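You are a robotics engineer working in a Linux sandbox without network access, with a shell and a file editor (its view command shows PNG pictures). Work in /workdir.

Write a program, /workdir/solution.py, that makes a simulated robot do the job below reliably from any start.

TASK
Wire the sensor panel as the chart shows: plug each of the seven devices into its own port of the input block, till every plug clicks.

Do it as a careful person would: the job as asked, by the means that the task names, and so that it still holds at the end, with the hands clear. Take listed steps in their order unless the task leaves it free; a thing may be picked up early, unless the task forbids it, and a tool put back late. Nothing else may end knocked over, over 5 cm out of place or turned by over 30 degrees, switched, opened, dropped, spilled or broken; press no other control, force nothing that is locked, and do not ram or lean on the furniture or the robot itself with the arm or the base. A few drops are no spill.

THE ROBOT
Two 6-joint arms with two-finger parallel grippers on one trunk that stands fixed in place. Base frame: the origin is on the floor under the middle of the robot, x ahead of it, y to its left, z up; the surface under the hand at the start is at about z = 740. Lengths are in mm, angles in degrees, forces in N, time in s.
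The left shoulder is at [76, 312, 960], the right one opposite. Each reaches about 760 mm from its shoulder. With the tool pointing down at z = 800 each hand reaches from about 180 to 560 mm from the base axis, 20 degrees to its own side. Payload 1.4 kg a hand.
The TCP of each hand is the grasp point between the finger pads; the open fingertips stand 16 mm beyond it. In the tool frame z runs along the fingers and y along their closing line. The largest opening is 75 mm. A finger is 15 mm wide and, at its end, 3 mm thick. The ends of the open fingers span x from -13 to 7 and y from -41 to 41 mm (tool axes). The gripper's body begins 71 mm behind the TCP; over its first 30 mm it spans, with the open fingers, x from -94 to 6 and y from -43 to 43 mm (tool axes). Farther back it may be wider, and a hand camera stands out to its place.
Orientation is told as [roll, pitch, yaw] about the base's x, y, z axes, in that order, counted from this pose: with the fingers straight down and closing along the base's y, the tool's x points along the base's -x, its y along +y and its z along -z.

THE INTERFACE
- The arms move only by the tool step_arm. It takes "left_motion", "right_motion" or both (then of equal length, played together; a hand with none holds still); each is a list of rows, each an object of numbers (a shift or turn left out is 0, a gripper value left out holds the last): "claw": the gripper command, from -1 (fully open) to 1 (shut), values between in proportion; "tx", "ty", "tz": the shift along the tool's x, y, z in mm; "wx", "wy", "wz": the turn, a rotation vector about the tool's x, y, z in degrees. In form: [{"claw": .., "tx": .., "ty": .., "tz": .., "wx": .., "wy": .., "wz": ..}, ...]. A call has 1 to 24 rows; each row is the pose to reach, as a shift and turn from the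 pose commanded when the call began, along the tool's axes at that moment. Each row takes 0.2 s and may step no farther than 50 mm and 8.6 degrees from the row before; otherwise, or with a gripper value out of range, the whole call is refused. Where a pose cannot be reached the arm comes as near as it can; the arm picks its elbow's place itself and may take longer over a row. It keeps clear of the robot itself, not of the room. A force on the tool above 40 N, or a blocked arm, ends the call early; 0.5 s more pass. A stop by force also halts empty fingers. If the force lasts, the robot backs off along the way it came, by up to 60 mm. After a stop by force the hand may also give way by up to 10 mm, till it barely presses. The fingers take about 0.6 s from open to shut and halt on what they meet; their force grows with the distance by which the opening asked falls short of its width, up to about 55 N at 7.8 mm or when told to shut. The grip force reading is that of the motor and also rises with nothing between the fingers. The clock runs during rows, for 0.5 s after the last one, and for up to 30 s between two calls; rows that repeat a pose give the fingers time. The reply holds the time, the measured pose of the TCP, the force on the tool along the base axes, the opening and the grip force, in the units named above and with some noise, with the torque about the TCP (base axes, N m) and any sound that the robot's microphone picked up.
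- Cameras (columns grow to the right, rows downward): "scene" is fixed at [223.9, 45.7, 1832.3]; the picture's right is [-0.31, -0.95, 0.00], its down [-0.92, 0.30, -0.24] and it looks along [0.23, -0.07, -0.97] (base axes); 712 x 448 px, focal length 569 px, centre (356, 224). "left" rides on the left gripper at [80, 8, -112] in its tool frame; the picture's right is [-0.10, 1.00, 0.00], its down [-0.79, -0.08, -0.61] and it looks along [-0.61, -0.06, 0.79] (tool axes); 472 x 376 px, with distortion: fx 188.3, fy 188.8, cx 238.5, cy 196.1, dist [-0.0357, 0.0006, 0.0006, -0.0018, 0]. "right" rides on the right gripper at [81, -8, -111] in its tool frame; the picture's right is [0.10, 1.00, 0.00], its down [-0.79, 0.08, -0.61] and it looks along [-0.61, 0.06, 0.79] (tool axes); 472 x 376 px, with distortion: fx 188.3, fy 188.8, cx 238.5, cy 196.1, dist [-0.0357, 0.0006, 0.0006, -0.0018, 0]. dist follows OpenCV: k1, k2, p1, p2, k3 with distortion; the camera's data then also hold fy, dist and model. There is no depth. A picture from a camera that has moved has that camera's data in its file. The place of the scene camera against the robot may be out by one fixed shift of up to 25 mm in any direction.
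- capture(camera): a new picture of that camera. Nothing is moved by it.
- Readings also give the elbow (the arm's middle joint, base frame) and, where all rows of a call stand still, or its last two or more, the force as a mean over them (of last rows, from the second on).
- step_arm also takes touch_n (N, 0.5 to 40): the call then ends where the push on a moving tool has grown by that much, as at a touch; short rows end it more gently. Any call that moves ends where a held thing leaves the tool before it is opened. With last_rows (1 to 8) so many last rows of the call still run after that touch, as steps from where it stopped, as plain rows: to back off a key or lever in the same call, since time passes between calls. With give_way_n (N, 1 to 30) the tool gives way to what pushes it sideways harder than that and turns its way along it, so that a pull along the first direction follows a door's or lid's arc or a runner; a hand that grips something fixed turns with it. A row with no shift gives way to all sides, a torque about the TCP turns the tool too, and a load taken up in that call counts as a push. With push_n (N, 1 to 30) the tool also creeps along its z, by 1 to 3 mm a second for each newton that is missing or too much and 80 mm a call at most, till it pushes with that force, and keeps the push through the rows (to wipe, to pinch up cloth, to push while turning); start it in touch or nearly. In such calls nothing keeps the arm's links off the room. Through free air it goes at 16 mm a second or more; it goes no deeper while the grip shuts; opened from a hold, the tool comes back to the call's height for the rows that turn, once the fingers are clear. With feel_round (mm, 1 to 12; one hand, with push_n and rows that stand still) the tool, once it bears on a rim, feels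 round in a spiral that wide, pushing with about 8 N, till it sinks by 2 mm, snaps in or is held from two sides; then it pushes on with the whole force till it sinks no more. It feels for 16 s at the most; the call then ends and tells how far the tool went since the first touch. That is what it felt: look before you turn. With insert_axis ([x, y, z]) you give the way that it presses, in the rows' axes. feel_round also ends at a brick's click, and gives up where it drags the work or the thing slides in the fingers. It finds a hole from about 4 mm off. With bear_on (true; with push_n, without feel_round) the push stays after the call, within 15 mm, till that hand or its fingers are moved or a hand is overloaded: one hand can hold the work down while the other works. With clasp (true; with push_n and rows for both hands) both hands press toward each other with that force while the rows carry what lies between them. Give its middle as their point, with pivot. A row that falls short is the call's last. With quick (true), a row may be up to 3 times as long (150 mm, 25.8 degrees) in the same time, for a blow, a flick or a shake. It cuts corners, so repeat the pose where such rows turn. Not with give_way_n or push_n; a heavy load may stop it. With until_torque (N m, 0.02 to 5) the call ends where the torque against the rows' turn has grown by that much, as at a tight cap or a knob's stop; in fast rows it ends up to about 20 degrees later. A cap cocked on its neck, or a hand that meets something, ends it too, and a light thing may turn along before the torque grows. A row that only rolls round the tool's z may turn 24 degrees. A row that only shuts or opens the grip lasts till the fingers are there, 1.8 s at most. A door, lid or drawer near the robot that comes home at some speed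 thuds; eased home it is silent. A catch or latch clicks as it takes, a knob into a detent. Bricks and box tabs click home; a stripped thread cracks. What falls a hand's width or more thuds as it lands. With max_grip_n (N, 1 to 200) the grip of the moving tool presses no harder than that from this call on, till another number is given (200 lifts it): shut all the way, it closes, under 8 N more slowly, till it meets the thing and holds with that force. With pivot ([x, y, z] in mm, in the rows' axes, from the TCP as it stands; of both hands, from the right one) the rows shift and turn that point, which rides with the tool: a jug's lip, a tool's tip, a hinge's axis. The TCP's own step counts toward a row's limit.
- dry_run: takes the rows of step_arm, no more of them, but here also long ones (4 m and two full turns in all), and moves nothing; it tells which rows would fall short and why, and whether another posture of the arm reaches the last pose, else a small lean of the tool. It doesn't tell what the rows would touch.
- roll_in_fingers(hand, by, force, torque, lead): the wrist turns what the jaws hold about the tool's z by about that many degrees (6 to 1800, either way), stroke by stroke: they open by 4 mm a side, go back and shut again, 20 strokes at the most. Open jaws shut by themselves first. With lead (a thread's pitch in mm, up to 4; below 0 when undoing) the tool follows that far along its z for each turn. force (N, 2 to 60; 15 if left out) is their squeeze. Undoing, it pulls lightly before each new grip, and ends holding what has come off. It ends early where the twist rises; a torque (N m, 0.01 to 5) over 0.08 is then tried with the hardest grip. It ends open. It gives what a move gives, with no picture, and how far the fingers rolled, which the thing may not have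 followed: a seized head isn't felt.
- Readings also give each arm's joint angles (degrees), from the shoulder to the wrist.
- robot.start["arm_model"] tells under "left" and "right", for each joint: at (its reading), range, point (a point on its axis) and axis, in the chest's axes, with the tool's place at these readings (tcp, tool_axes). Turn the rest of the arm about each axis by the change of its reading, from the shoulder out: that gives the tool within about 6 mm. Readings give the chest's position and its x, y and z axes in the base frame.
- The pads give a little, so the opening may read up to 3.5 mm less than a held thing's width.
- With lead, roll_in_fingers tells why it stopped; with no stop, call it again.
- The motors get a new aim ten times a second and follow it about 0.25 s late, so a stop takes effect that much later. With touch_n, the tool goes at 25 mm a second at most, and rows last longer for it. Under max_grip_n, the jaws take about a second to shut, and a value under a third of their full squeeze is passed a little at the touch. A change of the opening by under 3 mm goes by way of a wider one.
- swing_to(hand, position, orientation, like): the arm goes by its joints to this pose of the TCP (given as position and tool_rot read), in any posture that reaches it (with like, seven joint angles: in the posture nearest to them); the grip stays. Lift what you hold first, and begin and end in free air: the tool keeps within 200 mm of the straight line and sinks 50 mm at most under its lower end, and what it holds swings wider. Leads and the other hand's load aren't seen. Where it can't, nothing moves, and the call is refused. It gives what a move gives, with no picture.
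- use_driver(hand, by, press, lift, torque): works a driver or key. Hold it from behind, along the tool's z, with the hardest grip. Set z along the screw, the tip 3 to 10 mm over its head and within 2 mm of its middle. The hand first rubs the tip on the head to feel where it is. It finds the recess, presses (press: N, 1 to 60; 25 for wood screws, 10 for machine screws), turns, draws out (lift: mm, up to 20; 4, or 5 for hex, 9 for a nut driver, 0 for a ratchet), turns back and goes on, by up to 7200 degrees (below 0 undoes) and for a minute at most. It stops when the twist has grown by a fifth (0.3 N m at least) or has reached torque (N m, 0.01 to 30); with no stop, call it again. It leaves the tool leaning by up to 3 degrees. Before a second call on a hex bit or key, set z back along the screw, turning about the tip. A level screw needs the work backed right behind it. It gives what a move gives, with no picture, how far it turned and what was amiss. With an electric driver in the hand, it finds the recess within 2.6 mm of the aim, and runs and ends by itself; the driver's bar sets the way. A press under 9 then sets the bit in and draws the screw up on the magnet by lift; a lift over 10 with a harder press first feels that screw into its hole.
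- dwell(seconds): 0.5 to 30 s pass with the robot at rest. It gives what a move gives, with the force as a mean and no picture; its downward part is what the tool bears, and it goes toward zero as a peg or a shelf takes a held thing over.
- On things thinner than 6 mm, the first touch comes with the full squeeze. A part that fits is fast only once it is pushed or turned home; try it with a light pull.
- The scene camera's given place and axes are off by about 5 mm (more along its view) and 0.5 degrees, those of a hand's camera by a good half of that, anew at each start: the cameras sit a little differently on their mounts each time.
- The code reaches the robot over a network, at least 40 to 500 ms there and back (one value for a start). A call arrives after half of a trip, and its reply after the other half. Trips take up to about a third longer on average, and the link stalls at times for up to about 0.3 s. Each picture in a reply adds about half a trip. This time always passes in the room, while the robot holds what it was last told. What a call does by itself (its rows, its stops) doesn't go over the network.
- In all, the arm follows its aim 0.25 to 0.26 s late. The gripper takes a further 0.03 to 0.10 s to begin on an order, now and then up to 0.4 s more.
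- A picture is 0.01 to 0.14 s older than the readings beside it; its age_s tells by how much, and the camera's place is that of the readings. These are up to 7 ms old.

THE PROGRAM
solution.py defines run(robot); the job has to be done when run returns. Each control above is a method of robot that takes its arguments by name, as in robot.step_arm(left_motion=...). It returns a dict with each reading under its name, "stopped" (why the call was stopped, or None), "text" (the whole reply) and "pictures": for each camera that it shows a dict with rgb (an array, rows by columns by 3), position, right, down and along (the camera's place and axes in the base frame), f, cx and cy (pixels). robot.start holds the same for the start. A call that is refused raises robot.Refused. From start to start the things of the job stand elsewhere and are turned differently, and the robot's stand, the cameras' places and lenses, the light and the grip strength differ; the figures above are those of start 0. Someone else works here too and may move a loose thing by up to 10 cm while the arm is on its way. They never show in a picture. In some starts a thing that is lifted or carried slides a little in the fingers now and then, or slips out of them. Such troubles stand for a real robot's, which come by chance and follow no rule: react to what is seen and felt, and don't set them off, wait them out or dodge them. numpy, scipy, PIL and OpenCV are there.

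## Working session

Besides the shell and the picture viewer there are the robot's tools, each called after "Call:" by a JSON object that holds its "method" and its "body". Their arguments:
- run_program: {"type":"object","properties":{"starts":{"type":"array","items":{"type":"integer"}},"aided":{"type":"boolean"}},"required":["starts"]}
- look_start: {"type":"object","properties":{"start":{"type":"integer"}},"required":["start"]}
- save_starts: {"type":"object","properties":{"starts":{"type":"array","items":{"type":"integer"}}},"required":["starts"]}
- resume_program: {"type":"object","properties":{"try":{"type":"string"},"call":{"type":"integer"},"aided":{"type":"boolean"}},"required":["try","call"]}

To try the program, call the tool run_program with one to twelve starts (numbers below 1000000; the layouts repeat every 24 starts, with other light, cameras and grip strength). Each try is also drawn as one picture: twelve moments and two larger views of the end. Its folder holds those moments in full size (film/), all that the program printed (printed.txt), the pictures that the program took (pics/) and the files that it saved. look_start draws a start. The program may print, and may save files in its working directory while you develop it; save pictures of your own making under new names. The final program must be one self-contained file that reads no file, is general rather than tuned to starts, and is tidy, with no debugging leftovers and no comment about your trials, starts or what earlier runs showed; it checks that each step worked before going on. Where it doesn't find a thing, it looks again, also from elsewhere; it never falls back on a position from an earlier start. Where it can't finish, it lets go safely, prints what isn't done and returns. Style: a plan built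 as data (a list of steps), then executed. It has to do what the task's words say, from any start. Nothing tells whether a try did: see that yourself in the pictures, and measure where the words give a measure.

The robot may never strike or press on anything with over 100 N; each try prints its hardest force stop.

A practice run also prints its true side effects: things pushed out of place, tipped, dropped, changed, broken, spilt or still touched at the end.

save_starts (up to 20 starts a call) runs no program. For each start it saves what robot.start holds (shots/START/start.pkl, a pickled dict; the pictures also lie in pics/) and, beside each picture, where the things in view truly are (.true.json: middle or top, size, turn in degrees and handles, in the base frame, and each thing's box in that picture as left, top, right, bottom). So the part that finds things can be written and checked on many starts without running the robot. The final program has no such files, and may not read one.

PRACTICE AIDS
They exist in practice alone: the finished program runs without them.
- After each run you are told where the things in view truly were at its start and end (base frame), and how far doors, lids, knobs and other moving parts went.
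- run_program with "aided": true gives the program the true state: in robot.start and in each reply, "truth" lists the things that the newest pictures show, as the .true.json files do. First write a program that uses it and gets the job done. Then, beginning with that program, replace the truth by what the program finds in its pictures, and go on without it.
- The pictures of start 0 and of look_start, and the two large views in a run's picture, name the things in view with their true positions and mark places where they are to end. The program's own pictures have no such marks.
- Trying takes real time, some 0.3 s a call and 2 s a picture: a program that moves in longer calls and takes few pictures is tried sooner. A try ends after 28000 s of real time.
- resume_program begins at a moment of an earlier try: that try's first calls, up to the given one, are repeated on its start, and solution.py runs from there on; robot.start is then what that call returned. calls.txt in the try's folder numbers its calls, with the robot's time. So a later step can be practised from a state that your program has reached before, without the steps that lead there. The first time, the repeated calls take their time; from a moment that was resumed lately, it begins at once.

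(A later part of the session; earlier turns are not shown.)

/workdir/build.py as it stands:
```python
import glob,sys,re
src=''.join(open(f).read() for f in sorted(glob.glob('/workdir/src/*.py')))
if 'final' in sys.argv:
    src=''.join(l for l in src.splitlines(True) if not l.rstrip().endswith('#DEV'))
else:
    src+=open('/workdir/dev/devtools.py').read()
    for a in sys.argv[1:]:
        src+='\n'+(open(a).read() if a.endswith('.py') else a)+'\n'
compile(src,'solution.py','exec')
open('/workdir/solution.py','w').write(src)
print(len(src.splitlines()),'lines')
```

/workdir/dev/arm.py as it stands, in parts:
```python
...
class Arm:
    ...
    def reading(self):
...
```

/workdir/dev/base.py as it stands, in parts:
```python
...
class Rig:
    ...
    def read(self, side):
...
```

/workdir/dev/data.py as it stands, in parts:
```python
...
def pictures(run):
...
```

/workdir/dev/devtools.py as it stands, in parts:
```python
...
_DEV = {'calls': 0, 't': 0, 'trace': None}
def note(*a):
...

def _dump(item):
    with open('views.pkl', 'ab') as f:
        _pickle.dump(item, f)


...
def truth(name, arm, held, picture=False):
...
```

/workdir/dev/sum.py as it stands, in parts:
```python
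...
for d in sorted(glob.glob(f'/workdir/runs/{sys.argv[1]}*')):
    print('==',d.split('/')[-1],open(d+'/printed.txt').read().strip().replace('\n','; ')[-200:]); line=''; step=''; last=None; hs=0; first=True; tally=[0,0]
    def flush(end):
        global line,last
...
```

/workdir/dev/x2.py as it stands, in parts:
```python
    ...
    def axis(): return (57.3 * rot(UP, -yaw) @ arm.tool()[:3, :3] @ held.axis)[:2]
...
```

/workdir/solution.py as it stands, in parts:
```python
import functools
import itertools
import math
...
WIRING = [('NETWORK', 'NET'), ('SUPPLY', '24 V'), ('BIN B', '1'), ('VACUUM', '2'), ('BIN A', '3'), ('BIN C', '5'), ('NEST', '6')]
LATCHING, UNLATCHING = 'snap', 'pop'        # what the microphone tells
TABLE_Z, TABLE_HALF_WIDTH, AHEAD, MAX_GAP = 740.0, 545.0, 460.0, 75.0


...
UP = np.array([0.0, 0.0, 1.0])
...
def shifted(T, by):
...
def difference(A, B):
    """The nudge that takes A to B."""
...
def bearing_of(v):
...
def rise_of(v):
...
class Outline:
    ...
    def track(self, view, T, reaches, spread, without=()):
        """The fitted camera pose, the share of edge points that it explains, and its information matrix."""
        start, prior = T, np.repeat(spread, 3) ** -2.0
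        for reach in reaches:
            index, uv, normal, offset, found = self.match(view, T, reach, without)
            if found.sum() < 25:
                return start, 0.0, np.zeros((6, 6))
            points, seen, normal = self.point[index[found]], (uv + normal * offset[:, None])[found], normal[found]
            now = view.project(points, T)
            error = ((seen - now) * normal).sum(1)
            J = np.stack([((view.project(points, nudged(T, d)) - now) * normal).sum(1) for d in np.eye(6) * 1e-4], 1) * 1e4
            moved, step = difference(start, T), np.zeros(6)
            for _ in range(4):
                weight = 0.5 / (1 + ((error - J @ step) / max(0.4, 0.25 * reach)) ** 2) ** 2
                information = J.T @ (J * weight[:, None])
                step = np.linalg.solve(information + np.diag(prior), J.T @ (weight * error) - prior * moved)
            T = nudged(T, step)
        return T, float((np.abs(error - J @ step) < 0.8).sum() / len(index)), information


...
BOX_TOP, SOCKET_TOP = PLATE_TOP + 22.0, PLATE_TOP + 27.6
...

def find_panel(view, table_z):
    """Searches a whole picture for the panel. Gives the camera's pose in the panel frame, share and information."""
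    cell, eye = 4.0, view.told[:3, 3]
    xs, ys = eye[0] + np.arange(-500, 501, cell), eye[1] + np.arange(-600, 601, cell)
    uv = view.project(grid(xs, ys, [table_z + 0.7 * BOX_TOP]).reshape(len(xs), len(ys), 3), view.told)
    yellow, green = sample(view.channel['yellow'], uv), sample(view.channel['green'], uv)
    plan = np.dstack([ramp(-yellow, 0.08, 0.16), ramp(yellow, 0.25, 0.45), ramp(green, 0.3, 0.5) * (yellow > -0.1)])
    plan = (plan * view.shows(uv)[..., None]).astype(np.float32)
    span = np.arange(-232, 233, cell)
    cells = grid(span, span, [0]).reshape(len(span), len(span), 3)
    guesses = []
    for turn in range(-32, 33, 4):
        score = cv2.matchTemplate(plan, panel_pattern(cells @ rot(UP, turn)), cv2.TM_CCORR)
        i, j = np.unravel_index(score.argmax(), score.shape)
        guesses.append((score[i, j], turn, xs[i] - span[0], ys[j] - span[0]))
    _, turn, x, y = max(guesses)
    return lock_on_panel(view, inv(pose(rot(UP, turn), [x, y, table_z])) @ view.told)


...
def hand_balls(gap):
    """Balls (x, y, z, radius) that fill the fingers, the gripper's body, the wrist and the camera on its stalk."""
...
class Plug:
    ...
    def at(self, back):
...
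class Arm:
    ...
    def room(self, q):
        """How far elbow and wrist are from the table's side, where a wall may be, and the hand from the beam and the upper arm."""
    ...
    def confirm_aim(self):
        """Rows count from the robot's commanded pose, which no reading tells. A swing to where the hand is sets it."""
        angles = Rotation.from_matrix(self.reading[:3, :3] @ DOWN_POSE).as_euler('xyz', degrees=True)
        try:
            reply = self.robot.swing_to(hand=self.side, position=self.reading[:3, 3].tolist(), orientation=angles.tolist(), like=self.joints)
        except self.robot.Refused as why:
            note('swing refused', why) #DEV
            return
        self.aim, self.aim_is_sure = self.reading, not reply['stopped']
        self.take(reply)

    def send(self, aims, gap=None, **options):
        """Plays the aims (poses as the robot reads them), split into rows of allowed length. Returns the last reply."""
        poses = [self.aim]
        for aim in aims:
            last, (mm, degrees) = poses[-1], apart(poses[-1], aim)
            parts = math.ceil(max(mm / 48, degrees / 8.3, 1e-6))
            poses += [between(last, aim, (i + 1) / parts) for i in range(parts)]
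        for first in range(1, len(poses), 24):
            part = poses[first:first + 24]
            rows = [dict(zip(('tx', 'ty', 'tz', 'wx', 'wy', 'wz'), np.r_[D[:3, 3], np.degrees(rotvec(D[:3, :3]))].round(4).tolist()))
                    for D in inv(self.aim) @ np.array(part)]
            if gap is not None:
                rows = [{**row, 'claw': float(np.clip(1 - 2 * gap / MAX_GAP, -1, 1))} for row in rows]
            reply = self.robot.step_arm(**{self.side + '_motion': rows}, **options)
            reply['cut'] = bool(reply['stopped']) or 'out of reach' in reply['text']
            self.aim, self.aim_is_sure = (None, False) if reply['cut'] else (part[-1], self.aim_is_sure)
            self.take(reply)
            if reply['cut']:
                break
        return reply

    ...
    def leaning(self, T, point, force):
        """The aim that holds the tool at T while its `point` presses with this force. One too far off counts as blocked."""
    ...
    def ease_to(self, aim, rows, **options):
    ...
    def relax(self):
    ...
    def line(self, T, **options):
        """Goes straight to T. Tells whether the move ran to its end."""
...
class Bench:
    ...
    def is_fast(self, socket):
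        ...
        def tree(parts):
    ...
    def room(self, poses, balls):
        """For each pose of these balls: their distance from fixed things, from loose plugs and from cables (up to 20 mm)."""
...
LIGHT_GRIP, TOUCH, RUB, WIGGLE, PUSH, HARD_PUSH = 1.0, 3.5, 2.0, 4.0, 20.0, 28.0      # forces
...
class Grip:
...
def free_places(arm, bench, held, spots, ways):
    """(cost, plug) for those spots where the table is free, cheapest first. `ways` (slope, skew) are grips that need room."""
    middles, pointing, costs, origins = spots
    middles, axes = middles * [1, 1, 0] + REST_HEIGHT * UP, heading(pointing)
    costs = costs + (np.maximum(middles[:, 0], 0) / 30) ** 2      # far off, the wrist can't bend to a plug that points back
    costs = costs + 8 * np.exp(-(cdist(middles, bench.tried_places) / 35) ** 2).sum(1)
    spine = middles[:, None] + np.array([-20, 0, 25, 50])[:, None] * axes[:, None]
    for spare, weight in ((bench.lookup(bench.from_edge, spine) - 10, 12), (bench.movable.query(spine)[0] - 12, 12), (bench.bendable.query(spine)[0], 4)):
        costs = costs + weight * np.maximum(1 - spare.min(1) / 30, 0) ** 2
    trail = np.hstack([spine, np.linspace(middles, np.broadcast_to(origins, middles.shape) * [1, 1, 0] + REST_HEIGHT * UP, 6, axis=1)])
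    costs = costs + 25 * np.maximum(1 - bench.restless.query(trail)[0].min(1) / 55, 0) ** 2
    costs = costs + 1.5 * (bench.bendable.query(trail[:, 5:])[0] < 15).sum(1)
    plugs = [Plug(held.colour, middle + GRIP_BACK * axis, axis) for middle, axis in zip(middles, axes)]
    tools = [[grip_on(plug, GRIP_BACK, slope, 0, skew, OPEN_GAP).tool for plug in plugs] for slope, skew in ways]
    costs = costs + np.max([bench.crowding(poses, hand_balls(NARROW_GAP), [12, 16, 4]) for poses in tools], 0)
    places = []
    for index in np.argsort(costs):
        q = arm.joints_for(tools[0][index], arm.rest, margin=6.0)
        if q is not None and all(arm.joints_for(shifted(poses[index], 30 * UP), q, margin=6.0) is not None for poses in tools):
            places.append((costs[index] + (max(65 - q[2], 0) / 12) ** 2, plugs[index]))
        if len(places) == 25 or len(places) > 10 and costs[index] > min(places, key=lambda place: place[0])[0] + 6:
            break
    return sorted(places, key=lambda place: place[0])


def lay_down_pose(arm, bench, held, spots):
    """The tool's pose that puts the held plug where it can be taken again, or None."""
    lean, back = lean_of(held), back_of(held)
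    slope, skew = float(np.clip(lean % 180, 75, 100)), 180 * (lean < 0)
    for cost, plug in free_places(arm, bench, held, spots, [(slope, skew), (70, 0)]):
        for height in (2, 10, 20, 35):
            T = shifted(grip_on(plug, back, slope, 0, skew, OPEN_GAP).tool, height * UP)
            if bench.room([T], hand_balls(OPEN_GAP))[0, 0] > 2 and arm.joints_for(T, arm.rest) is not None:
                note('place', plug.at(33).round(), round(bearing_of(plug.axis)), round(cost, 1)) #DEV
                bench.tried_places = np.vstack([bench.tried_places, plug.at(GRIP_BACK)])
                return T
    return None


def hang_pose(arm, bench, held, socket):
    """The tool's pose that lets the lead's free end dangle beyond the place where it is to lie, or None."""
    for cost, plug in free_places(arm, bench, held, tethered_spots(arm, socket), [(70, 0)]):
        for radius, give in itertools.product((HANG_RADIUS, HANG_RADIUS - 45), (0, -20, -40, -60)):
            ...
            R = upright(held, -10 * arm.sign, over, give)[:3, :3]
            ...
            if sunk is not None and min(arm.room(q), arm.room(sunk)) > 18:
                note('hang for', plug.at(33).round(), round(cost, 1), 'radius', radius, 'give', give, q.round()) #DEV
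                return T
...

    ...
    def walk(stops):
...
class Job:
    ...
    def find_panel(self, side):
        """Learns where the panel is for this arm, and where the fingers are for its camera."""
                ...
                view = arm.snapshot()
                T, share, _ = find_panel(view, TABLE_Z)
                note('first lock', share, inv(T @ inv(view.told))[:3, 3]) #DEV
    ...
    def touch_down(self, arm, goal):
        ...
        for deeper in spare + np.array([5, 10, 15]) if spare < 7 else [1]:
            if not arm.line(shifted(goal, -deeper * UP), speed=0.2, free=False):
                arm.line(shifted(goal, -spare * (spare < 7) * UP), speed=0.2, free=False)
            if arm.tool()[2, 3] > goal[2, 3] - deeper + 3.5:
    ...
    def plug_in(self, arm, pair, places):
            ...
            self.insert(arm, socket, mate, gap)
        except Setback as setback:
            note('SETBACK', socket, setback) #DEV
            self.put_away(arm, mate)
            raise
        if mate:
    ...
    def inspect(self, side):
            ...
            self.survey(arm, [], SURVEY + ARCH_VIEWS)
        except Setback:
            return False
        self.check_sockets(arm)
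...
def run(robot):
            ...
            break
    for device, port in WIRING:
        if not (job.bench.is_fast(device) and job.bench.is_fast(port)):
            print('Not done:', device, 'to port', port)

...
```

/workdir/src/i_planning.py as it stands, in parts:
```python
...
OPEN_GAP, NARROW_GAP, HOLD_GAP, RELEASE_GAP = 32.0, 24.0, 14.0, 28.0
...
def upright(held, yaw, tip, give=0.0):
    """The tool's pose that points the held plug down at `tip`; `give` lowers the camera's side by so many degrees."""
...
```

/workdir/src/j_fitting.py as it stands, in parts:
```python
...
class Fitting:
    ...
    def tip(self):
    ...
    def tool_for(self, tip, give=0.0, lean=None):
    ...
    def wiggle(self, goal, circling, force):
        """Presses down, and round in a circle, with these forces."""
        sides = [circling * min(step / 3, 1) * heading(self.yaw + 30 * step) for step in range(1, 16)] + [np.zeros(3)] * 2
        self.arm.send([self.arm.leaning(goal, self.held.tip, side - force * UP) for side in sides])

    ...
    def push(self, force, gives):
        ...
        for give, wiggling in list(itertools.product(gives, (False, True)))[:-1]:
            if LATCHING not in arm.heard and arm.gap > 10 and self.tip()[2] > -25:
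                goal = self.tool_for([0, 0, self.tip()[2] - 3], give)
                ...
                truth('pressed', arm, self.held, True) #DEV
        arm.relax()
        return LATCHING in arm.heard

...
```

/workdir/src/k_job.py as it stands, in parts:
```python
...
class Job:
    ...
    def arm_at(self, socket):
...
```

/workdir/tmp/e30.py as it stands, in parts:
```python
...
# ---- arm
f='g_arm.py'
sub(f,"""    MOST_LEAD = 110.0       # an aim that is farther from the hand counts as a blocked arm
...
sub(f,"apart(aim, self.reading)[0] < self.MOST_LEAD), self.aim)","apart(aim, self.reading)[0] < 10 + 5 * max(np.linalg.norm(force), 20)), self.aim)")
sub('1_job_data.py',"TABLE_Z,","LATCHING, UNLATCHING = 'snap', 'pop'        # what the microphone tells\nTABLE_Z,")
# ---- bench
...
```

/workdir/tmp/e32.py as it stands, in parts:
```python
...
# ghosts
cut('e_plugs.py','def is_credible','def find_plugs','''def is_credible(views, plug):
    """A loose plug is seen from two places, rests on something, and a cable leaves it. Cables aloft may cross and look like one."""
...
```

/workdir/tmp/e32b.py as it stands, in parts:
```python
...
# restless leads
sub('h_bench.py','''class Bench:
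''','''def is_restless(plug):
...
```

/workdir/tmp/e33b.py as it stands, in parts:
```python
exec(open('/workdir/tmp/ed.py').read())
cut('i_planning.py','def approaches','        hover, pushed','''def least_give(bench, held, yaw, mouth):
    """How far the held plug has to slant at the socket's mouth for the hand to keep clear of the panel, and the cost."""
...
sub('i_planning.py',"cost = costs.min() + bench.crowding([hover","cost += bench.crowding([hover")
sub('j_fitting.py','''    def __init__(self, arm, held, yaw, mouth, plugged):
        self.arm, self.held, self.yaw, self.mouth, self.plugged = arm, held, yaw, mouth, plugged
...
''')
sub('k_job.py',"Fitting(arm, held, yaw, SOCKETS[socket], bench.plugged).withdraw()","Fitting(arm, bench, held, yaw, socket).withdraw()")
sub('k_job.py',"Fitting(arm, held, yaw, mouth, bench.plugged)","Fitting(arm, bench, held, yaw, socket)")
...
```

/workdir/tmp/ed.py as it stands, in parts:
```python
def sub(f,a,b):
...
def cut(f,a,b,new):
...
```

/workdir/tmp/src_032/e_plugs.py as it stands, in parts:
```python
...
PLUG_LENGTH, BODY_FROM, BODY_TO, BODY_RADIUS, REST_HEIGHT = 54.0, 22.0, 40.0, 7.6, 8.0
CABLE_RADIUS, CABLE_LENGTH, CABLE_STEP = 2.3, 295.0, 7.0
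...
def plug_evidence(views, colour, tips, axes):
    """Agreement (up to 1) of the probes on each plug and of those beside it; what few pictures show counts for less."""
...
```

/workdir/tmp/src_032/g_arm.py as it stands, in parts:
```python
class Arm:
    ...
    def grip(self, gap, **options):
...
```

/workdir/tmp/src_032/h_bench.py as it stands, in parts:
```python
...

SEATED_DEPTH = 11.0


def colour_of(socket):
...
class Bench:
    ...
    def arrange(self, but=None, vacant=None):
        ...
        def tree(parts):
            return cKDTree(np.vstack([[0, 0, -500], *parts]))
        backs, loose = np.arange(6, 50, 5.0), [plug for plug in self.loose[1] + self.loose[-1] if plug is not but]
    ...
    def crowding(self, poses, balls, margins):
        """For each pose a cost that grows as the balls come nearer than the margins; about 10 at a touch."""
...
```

```bash
cd /workdir && grep -E "^#(34[2-9]|35[0-9]|36[0-9]|37[0-5]) " runs/032_start37/trace.txt | grep -v -E "look |follow" | cut -c1-200; echo; grep -E "^#(13[6-9]|14[0-9]|15[0-5]) " runs/032_start43/trace.txt | grep -v -E "look |follow" | cut -c1-200; cat dev/lib.py
```

```text
#342 t757 c134 settle [1.4 0.3 2.4]
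#342 t757 c134 before yaw -20.0 give 0.0 tip [-5.6  0.3  8.4]
#346 t766 c134 lowered tip [-1.5  1.3 -5.6] rim -0.8
#346 t766 c134 lean 67 surprise -3
#347 t768 c134   call step_arm left F [-6.5, 2.5, 7.4] gap 15.2 {'max_grip_n': 1.0} []
#349 t773 c134 stood up, lean 59 tip [-0.   0.7 -6.4] gap 15.2
#351 t775 c134 stood up, lean 51 tip [-0.   1.  -6.2] gap 15.2
#352 t777 c134   call step_arm left F [5.6, -1.8, -2.5] gap 14.2 {'max_grip_n': 200} []
#353 t780 c135 pressed 1 False F [-12.3, 5.7, 21.8] tip [  1.5   1.7 -13.3] False
#354 t784 c135 pressed 1 True F [-12.5, 6.2, 23.7] tip [  3.8   2.3 -14.3] False
#355 t787 c135 pressed 6 False F [-6.0, 3.5, 19.0] tip [  6.1   1.1 -13.2] False
#357 t790 c135   call step_arm left F [-3.2, 1.7, 2.0] gap 15.4 {'max_grip_n': 1.0} []
#359 t795 c135 stood up, lean 54 tip [-0.   0.9 -9.6] gap 15.5
#361 t797 c135 stood up, lean 46 tip [-0.   0.8 -9.6] gap 15.5
#362 t799 c135   call step_arm left F [9.3, -4.3, -2.9] gap 14.2 {'max_grip_n': 200} []
#363 t801 c135 pressed 3 False F [-12.9, 6.7, 30.8] tip [ -2.    3.3 -21.9] False
#364 t806 c135 pressed 3 True F [-14.3, 7.3, 27.1] tip [  2.7   3.  -21.5] False
#365 t808 c135 pressed 9 False F [-7.8, 5.3, 26.9] tip [  6.3   1.5 -22.4] False
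#366 t813 c135 pressed 9 True F [-6.3, 3.6, 16.9] tip [  8.6   2.3 -17.2] False
#367 t816 c135   call step_arm left F [-1.4, 1.1, 0.6] gap 14.4  ['stopped in row 10 (left hand): the arm was blocked; the commanded pose is now the measured one']
#367 t816 c135 pressed 15 False F [-1.4, 1.1, 0.6] tip [ 11.4   0.8 -10. ] False
#368 t821 c136   call step_arm left F [-0.7, 0.1, 0.6] gap 14.4  ['stopped in row 19 (left hand): the arm was blocked; the commanded pose is now the measured one']
#368 t821 c136 pressed 15 True F [-0.7, 0.1, 0.6] tip [ 11.6   0.8 -10.2] False
#369 t824 c136 pressed -3 False F [-9.3, 3.8, 22.5] tip [  5.5   2.6 -19.7] False
#371 t828 c136 pulled 3 [ 10.3   2.2 -11.3]
#372 t830 c136 pulled 10 [ 9.4  0.9 -8.5]
#373 t832 c136 pulled 16 [37.7 -6.9 56.6]
#374 t833 c136   call swing_to left F [0.4, 0.5, -1.0] gap 14.4 {'hand': 'left'} []
#375 t836 c136 SETBACK 1 the plug does not go in
#375 t836 c136 place [-110.  287.    8.] 147 5.2
#375 t836 c140 route cost 23.4 length 4.9

#136 t277 c61 before yaw -20.0 give 0.0 tip [-10.1   0.8   1.9]
#140 t287 c61 lowered tip [-7.5 -1.4 -5.2] rim -1.2
#142 t292 c61 back test [-7.5 -1.4 -5.2] [-7.3 -1.3 -4.9]
#144 t294 c62 lean 45 surprise -11
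#145 t297 c62 pressed 1 False F [-7.5, 3.8, 16.1] tip [  7.   -3.6 -15. ] False
#146 t301 c62 pressed 1 True F [-0.1, -0.2, 15.6] tip [  7.7  -1.7 -15.4] False
#147 t304 c62   call step_arm left F [-0.4, 1.1, 1.9] gap 14.1  ['stopped in row 10 (left hand): the arm was blocked; the commanded pose is now the measured one']
#147 t304 c62 pressed 6 False F [-0.4, 1.1, 1.9] tip [ 13.4  -3.6 -12.9] False
#149 t307 c62   call swing_to left F [-0.4, 0.0, 0.3] gap 14.1 {'hand': 'left'} []
#150 t308 c62   call step_arm left F [-0.2, -0.2, 0.7] gap 15.0 {'max_grip_n': 1.0} []
#152 t311 c62 stood up, lean 47 tip [ -0.   -0.5 -16.4] gap 15.0
#153 t313 c62   call step_arm left F [-0.9, 0.6, -3.5] gap 14.1 {'max_grip_n': 200} []
#154 t315 c62 pulled 3 [10.4 -0.8  5.1]
#155 t317 c62 SETBACK NET the plug does not go in
#155 t317 c63 place [-71. 239.   8.] 171 39.0
#155 t317 c65 route cost 28.4 length 4.3
import os,pickle
_d=os.path.dirname(__file__)
for _f in ['kin.py','base.py','vis.py','arm.py']:
    exec(open(os.path.join(_d,_f)).read())
np.set_printoptions(precision=2,suppress=True,linewidth=200)
def overlay(view,M,T,s=2,filled=()):
    im=cv2.resize(view.rgb[:,:,::-1],None,fx=s,fy=s,interpolation=cv2.INTER_CUBIC)
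    idx,uv,n,off,found=M.match(view,T,2,filled)
    for p,o,f in zip(uv,off,found):
        cv2.circle(im,tuple(((p+0.5)*s-0.5).round().astype(int)),1,(0,255,0) if f and abs(o)<0.8 else (0,0,255),-1)
    return im
def tile(ims,cols):
    h=max(i.shape[0] for i in ims); w=max(i.shape[1] for i in ims)
    rows=(len(ims)+cols-1)//cols
    M=np.zeros((rows*h,cols*w,3),np.uint8)
    for k,i in enumerate(ims): M[(k//cols)*h:(k//cols)*h+i.shape[0],(k%cols)*w:(k%cols)*w+i.shape[1]]=i
    return M
```

```bash
cd /workdir && cat tmp/ed.py && cat > tmp/e34.py <<'EOF'
exec(open('/workdir/tmp/ed.py').read())
sub('0_head','import functools\n','''"""Wires the sensor panel: each of the seven devices to its own port of the input block.

Each arm serves its own side of the panel. The hand's camera fits the panel's outline, which tells where the hand truly
is. For each plug the hand looks over the table, takes the plug at a slant, sets it upright on its socket, feels for the
mouth and pushes till it clicks. If an attempt fails, the lead is laid down and the step begins anew from fresh pictures.

Lengths are in mm, angles in degrees, forces in N. Places are in the panel's frame unless said otherwise.
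"""
import functools
''')
sub('1_job_data','''TABLE_Z, TABLE_HALF_WIDTH, AHEAD, MAX_GAP = 740.0, 545.0, 460.0, 75.0
''','''TABLE_Z, TABLE_HALF_WIDTH, MAX_GAP = 740.0, 545.0, 75.0
AHEAD = 460.0       # the panel is first looked for so far ahead of the robot
''')
sub('b_view','''moved, step = difference(start, T), np.zeros(6)''','''so_far, step = difference(start, T), np.zeros(6)''')
sub('b_view','''prior * moved)''','''prior * so_far)''')
sub('c_panel','def find_panel(view, table_z):','def search_panel(view):')
sub('c_panel','[table_z + 0.7 * BOX_TOP]','[TABLE_Z + 0.7 * BOX_TOP]')
sub('c_panel','[x, y, table_z]','[x, y, TABLE_Z]')
sub('k_job','find_panel(view, TABLE_Z)','search_panel(view)')
sub('g_arm','''        except self.robot.Refused as why:
            note('swing refused', why) #DEV
''','''        except self.robot.Refused:
            note('swing refused', _why()) #DEV
''')
sub('g_arm','''    def send(self, aims, gap=None, **options):''','''    def step(self, rows, options):
        """The reply to these rows, with 'cut' set if they were refused or did not run to their end."""
        try:
            reply = self.robot.step_arm(**{self.side + '_motion': rows}, **options)
        except self.robot.Refused:
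            note('step refused', _why()) #DEV
            return {**self.robot.dwell(seconds=0.5), 'cut': True}
        return {**reply, 'cut': bool(reply['stopped']) or 'out of reach' in reply['text']}

    def send(self, aims, gap=None, **options):''')
sub('g_arm','''            reply = self.robot.step_arm(**{self.side + '_motion': rows}, **options)
            reply['cut'] = bool(reply['stopped']) or 'out of reach' in reply['text']
''','''            reply = self.step(rows, options)
''')
sub('i_planning','''    """(cost, plug) for those spots where the table is free, cheapest first. `ways` (slope, skew) are grips that need room."""''',
 '''    """The held plug as it would lie at those spots where the table is free, best first. `ways` (slope, skew) are grips that need room."""''')
sub('i_planning','''    return sorted(places, key=lambda place: place[0])
''','''    note('best place cost', round(min([place[0] for place in places] + [99]), 1)) #DEV
    return [plug for _, plug in sorted(places, key=lambda place: place[0])]
''')
sub('i_planning','for cost, plug in free_places(arm, bench, held, spots,','for plug in free_places(arm, bench, held, spots,')
sub('i_planning','round(bearing_of(plug.axis)), round(cost, 1)) #DEV','round(bearing_of(plug.axis)), 0) #DEV')
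sub('i_planning','for cost, plug in free_places(arm, bench, held, tethered','for plug in free_places(arm, bench, held, tethered')
sub('i_planning',"plug.at(33).round(), round(cost, 1), 'radius'","plug.at(33).round(), 'radius'")
sub('j_fitting','''        self.arm.send([self.arm.leaning(goal, self.held.tip, side - force * UP) for side in sides])''','''        return self.arm.send([self.arm.leaning(goal, self.held.tip, side - force * UP) for side in sides])''')
cut('j_fitting','''            if LATCHING not in arm.heard and arm.gap > 10''','''        arm.relax()
        return LATCHING''','''            if LATCHING in arm.heard or arm.gap <= 10 or self.tip()[2] < -25:
                break
            goal = self.tool_for([0, 0, self.tip()[2] - 3], give)
            reply = self.wiggle(goal, WIGGLE, PUSH) if wiggling else arm.ease_to(arm.leaning(goal, self.held.tip, -force * UP), 8)
            note('pressed', give, wiggling, 'F', _DEV['last'][arm.side + '_ft_force'], 'tip', self.tip(), LATCHING in arm.heard) #DEV
            truth('pressed', arm, self.held, True) #DEV
            if reply['cut']:
                break
''')
sub('k_job','''            if not arm.line(shifted(goal, -deeper * UP), speed=0.2, free=False):
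                arm.line(shifted(goal, -spare * (spare < 7) * UP), speed=0.2, free=False)''','''            if not arm.line(shifted(goal, -deeper * UP), speed=0.1, free=False):
                arm.line(shifted(goal, -spare * (spare < 7) * UP), speed=0.1, free=False)''')
sub('k_job','''        except Setback as setback:
            note('SETBACK', socket, setback) #DEV''','''        except Setback:
            note('SETBACK', socket, _why()) #DEV''')
sub('k_job','''            except Setback as setback:
                note('SETBACK', 'relay', setback) #DEV
''','''            except Setback as setback:
                note('SETBACK', 'relay', setback) #DEV
                print(f'Passing a lead across: {setback}.')
''')
sub('k_job','''            except Setback as setback:
                unseen =''','''            except Setback as setback:
                print(f'{pair[0]} to port {pair[1]}: {setback}.')
                unseen =''')
sub('k_job','''    for device, port in WIRING:
        if not (job.bench.is_fast(device) and job.bench.is_fast(port)):
            print('Not done:', device, 'to port', port)''','''    lacking = [f'{device} to port {port}' for device, port in WIRING if not all(map(job.bench.is_fast, (device, port)))]
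    print('Not done: ' + ', '.join(lacking) if lacking else 'All fourteen plugs have clicked.')''')
s=open('/workdir/dev/devtools.py').read()
s=s.replace("def _dump(item):","def _why():\n    import sys\n    return sys.exc_info()[1]\n\n\ndef _dump(item):")
open('/workdir/dev/devtools.py','w').write(s)
s=open('/workdir/dev/sum.py').read()
s=s.replace("open(d+'/printed.txt').read().strip().replace('\\n','; ')[-200:]","open(d+'/printed.txt').read().strip().split('\\n')[-1]")
open('/workdir/dev/sum.py','w').write(s)
EOF
python3 tmp/e34.py && sed -n '/def push(self/,/def push_home/p' src/j_fitting.py && python3 build.py final && awk 'length>140' solution.py | wc -l && awk '{print length}' solution.py | sort -n | tail -3
```

```text
def sub(f,a,b):
    f='/workdir/src/'+f; s=open(f).read(); assert s.count(a)==1,(f,s.count(a),a); open(f,'w').write(s.replace(a,b))
def cut(f,a,b,new):
    "replace from a up to (not including) b"
    f='/workdir/src/'+f; s=open(f).read(); assert s.count(a)==1,(f,s.count(a),a); i=s.index(a); j=s.index(b,i+1) if b else len(s); open(f,'w').write(s[:i]+new+s[j:])Traceback (most recent call last):
  File "/workdir/tmp/e34.py", line 2, in <module>
    sub('0_head','import functools\n','''"""Wires the sensor panel: each of the seven devices to its own port of the input block.
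    ~~~^^^^^^^^^^^^^^^^^^^^^^^^^^^^^^^^^^^^^^^^^^^^^^^^^^^^^^^^^^^^^^^^^^^^^^^^^^^^^^^^^^^^^^^^^^^^^^^^^^^^^^^^^^^^^^^^^^^^^^^^^^
    
    
    ...<6 lines>...
    import functools
    ^^^^^^^^^^^^^^^^
    ''')
    ^^^^
  File "<string>", line 2, in sub
FileNotFoundError: [Errno 2] No such file or directory: '/workdir/src/0_head'
```

```bash
cd /workdir && sed -i -E "s/^(sub|cut)\('([0-9a-z]_[a-z_]+)',/\1('\2.py',/" tmp/e34.py && python3 tmp/e34.py && sed -n '/def push(self/,/def push_home/p' src/j_fitting.py && python3 build.py final && awk 'length>140' solution.py | wc -l && awk '{print length}' solution.py | sort -n | tail -3
cat > tmp/unused.py <<'EOF'
import ast,sys,re
src=open('/workdir/solution.py').read(); tree=ast.parse(src)
names=[n.id for n in ast.walk(tree) if isinstance(n,ast.Name) and isinstance(n.ctx,ast.Load)]+[n.attr for n in ast.walk(tree) if isinstance(n,ast.Attribute) and isinstance(n.ctx,ast.Load)]
S=set(names)
for n in ast.walk(tree):
    if isinstance(n,(ast.FunctionDef,ast.ClassDef)) and n.name not in S and not n.name.startswith('__'): print('unused def',n.name)
    if isinstance(n,ast.Attribute) and isinstance(n.ctx,ast.Store) and n.attr not in S: print('unused attr',n.attr,n.lineno)
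    if isinstance(n,ast.FunctionDef):
        loads={m.id for m in ast.walk(n) if isinstance(m,ast.Name) and isinstance(m.ctx,ast.Load)}
        for a in n.args.args+n.args.kwonlyargs:
            if a.arg not in loads and a.arg!='self': print('unused arg',n.name,a.arg)
        for m in ast.walk(n):
            if isinstance(m,ast.Name) and isinstance(m.ctx,ast.Store) and m.id not in loads and m.id!='_': print('unused var',n.name,m.id,m.lineno)
            if isinstance(m,ast.ExceptHandler) and m.name and m.name not in loads: print('unused exc',n.name)
for n in tree.body:
    if isinstance(n,ast.Assign):
        for m in ast.walk(n):
            if isinstance(m,ast.Name) and isinstance(m.ctx,ast.Store) and m.id not in S: print('unused const',m.id)
    if isinstance(n,(ast.Import,ast.ImportFrom)):
        for a in n.names:
            if (a.asname or a.name) not in S: print('unused import',a.name)
import builtins
defined={m.id for m in ast.walk(tree) if isinstance(m,ast.Name) and isinstance(m.ctx,ast.Store)}|{n.name for n in ast.walk(tree) if isinstance(n,(ast.FunctionDef,ast.ClassDef,ast.ExceptHandler))}|{a.arg for a in ast.walk(tree) if isinstance(a,ast.arg)}|{(a.asname or a.name) for a in ast.walk(tree) if isinstance(a,ast.alias)}|set(dir(builtins))
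print('undefined',{n.id for n in ast.walk(tree) if isinstance(n,ast.Name)}-defined)
EOF
python3 tmp/unused.py; awk 'length>138 {print NR": "$0}' solution.py
```

```text
    def push(self, force, gives):
        """Pushes with the hand rocked to each of these angles, and wiggles, till the plug clicks. Tells whether it did."""
        arm = self.arm
        for give, wiggling in list(itertools.product(gives, (False, True)))[:-1]:
            if LATCHING in arm.heard or arm.gap <= 10 or self.tip()[2] < -25:
                break
            goal = self.tool_for([0, 0, self.tip()[2] - 3], give)
            reply = self.wiggle(goal, WIGGLE, PUSH) if wiggling else arm.ease_to(arm.leaning(goal, self.held.tip, -force * UP), 8)
            note('pressed', give, wiggling, 'F', _DEV['last'][arm.side + '_ft_force'], 'tip', self.tip(), LATCHING in arm.heard) #DEV
            truth('pressed', arm, self.held, True) #DEV
            if reply['cut']:
                break
        arm.relax()
        return LATCHING in arm.heard

    def push_home(self):
1904 lines
13
151
152
154
unused const _
undefined set()
426:     return np.interp(back, [0, 10.9, 11, BODY_FROM - 0.1, BODY_FROM, BODY_TO, PLUG_LENGTH], [5, 5, 9, 9, BODY_RADIUS, BODY_RADIUS, CABLE_RADIUS + 0.5])
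564:     return plug_evidence(views, plug.colour, plug.tip[None], plug.axis[None])[0, 0] < {'yellow': -0.1, 'green': -0.68, 'black': -0.6}[plug.colour]
824:             reply = self.robot.swing_to(hand=self.side, position=self.reading[:3, 3].tolist(), orientation=angles.tolist(), like=self.joints)
1013:         cables = np.vstack([[0, 0, -500], *[plug.cable for plug in loose], *[self.arches[pair] for pair in self.arches if vacant not in pair]])
1024:             self.loose[side] = [other for other in plugs if other is not plug and np.linalg.norm(other.at(PLUG_LENGTH) - plug.cable[-1]) > 8]
1034:             fixed, movable, bendable = (tree.query(points, distance_upper_bound=radius + 29)[0] for tree in (self.fixed, self.movable, self.bendable))
1037:                             np.maximum(from_tall, (points[:, 2] - 70 + 2 * from_tall) / 2.2) - 6, TABLE_HALF_WIDTH - np.abs(points[:, 1])], 0)
1121:             grip.cost += (max(lean - PUSH_LEAN, 0) / 7) ** 2 + (roll / 7) ** 2 + (skew / 7) ** 2 + 2 * (gap < OPEN_GAP) + (rise_of(plug.axis) / 20) ** 2
1199:     for spare, weight in ((bench.lookup(bench.from_edge, spine) - 10, 12), (bench.movable.query(spine)[0] - 12, 12), (bench.bendable.query(spine)[0], 4)):
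1259:     costs = bench.crowding([upright(held, yaw, mouth - 5 * UP, give) for give in gives], hand_balls(HOLD_GAP), [11, 9, 14]) + (gives / 5) ** 2
1484: WIDE_VIEWS = [(45, 15, (10, 330, 200)), (80, 5, (-120, 330, 200)), (60, -20, (-140, 70, 230)), (-70, -5, (-130, 120, 230)), (-20, 15, (-50, 80, 235))]
1605:             sockets = [socket for socket in bench.plugged if colour_of(socket) == colour and not any(socket in pair for pair in bench.arches)]
1866:         lacking = {colour_of(device) for device, port in WIRING if self.arm_at(device) is not arm and not {device, port} & set(bench.plugged)}
```

```bash
cd /workdir && cat > tmp/e35.py <<'EOF'
exec(open('/workdir/tmp/ed.py').read())
sub('e_plugs.py','''    return np.interp(back, [0, 10.9, 11, BODY_FROM - 0.1, BODY_FROM, BODY_TO, PLUG_LENGTH], [5, 5, 9, 9, BODY_RADIUS, BODY_RADIUS, CABLE_RADIUS + 0.5])''',
'''    return np.interp(back, [0, 10.9, 11, BODY_FROM - 0.1, BODY_FROM, BODY_TO, PLUG_LENGTH],
                     [5, 5, 9, 9, BODY_RADIUS, BODY_RADIUS, CABLE_RADIUS + 0.5])''')
sub('e_plugs.py','''    return plug_evidence(views, plug.colour, plug.tip[None], plug.axis[None])[0, 0] < {'yellow': -0.1, 'green': -0.68, 'black': -0.6}[plug.colour]''',
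'''    least = {'yellow': -0.1, 'green': -0.68, 'black': -0.6}[plug.colour]
    return plug_evidence(views, plug.colour, plug.tip[None], plug.axis[None])[0, 0] < least''')
sub('g_arm.py','''position=self.reading[:3, 3].tolist(), orientation=angles.tolist(), like=self.joints)''',
'''position=self.reading[:3, 3].tolist(), orientation=angles.tolist(),
                                        like=self.joints)''')
sub('h_bench.py','''        cables = np.vstack([[0, 0, -500], *[plug.cable for plug in loose], *[self.arches[pair] for pair in self.arches if vacant not in pair]])
''','''        arches = [curve for pair, curve in self.arches.items() if vacant not in pair]
        cables = np.vstack([NOWHERE, *[plug.cable for plug in loose], *arches])
''')
sub('h_bench.py','''cKDTree(np.vstack([[0, 0, -500], *parts]))''','''cKDTree(np.vstack([NOWHERE, *parts]))''')
sub('h_bench.py','''SEATED_DEPTH = 11.0
''','''SEATED_DEPTH = 11.0
NOWHERE = [0, 0, -500]      # keeps a set of obstacles from being empty
''')
sub('h_bench.py','''            self.loose[side] = [other for other in plugs if other is not plug and np.linalg.norm(other.at(PLUG_LENGTH) - plug.cable[-1]) > 8]''',
'''            self.loose[side] = [other for other in plugs
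                                if other is not plug and np.linalg.norm(other.at(PLUG_LENGTH) - plug.cable[-1]) > 8]''')
sub('h_bench.py','''            fixed, movable, bendable = (tree.query(points, distance_upper_bound=radius + 29)[0] for tree in (self.fixed, self.movable, self.bendable))''',
'''            fixed, movable, bendable = (tree.query(points, distance_upper_bound=radius + 29)[0]
                                        for tree in (self.fixed, self.movable, self.bendable))''')
sub('h_bench.py','''2.2) - 6, TABLE_HALF_WIDTH - np.abs(points[:, 1])], 0)''','''2.2) - 6,
                            TABLE_HALF_WIDTH - np.abs(points[:, 1])], 0)''')
sub('i_planning.py','''(skew / 7) ** 2 + 2 * (gap < OPEN_GAP) + (rise_of(plug.axis) / 20) ** 2''','''(skew / 7) ** 2
            grip.cost += 2 * (gap < OPEN_GAP) + (rise_of(plug.axis) / 20) ** 2''')
sub('i_planning.py','''(bench.movable.query(spine)[0] - 12, 12), (bench.bendable''','''(bench.movable.query(spine)[0] - 12, 12),
                          (bench.bendable''')
sub('i_planning.py','''    costs = bench.crowding([upright(held, yaw, mouth - 5 * UP, give) for give in gives], hand_balls(HOLD_GAP), [11, 9, 14]) + (gives / 5) ** 2''',
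'''    poses = [upright(held, yaw, mouth - 5 * UP, give) for give in gives]
    costs = bench.crowding(poses, hand_balls(HOLD_GAP), [11, 9, 14]) + (gives / 5) ** 2''')
sub('k_job.py','''(60, -20, (-140, 70, 230)), (-70, -5, (-130, 120, 230)), (-20''','''(60, -20, (-140, 70, 230)), (-70, -5, (-130, 120, 230)),
              (-20''')
sub('k_job.py','''            sockets = [socket for socket in bench.plugged if colour_of(socket) == colour and not any(socket in pair for pair in bench.arches)]''',
'''            sockets = [socket for socket in bench.plugged
                       if colour_of(socket) == colour and not any(socket in pair for pair in bench.arches)]''')
sub('k_job.py','''        lacking = {colour_of(device) for device, port in WIRING if self.arm_at(device) is not arm and not {device, port} & set(bench.plugged)}''',
'''        lacking = {colour_of(device) for device, port in WIRING
                   if self.arm_at(device) is not arm and not {device, port} & set(bench.plugged)}''')
EOF
python3 tmp/e35.py && python3 build.py final && python3 tmp/unused.py && cp solution.py tmp/final_033.py && python3 build.py "CALL_LIMIT=1500" && rm -rf tmp/src_033 && cp -r src tmp/src_033
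```

```text
1918 lines
unused const _
undefined set()
2119 lines
```

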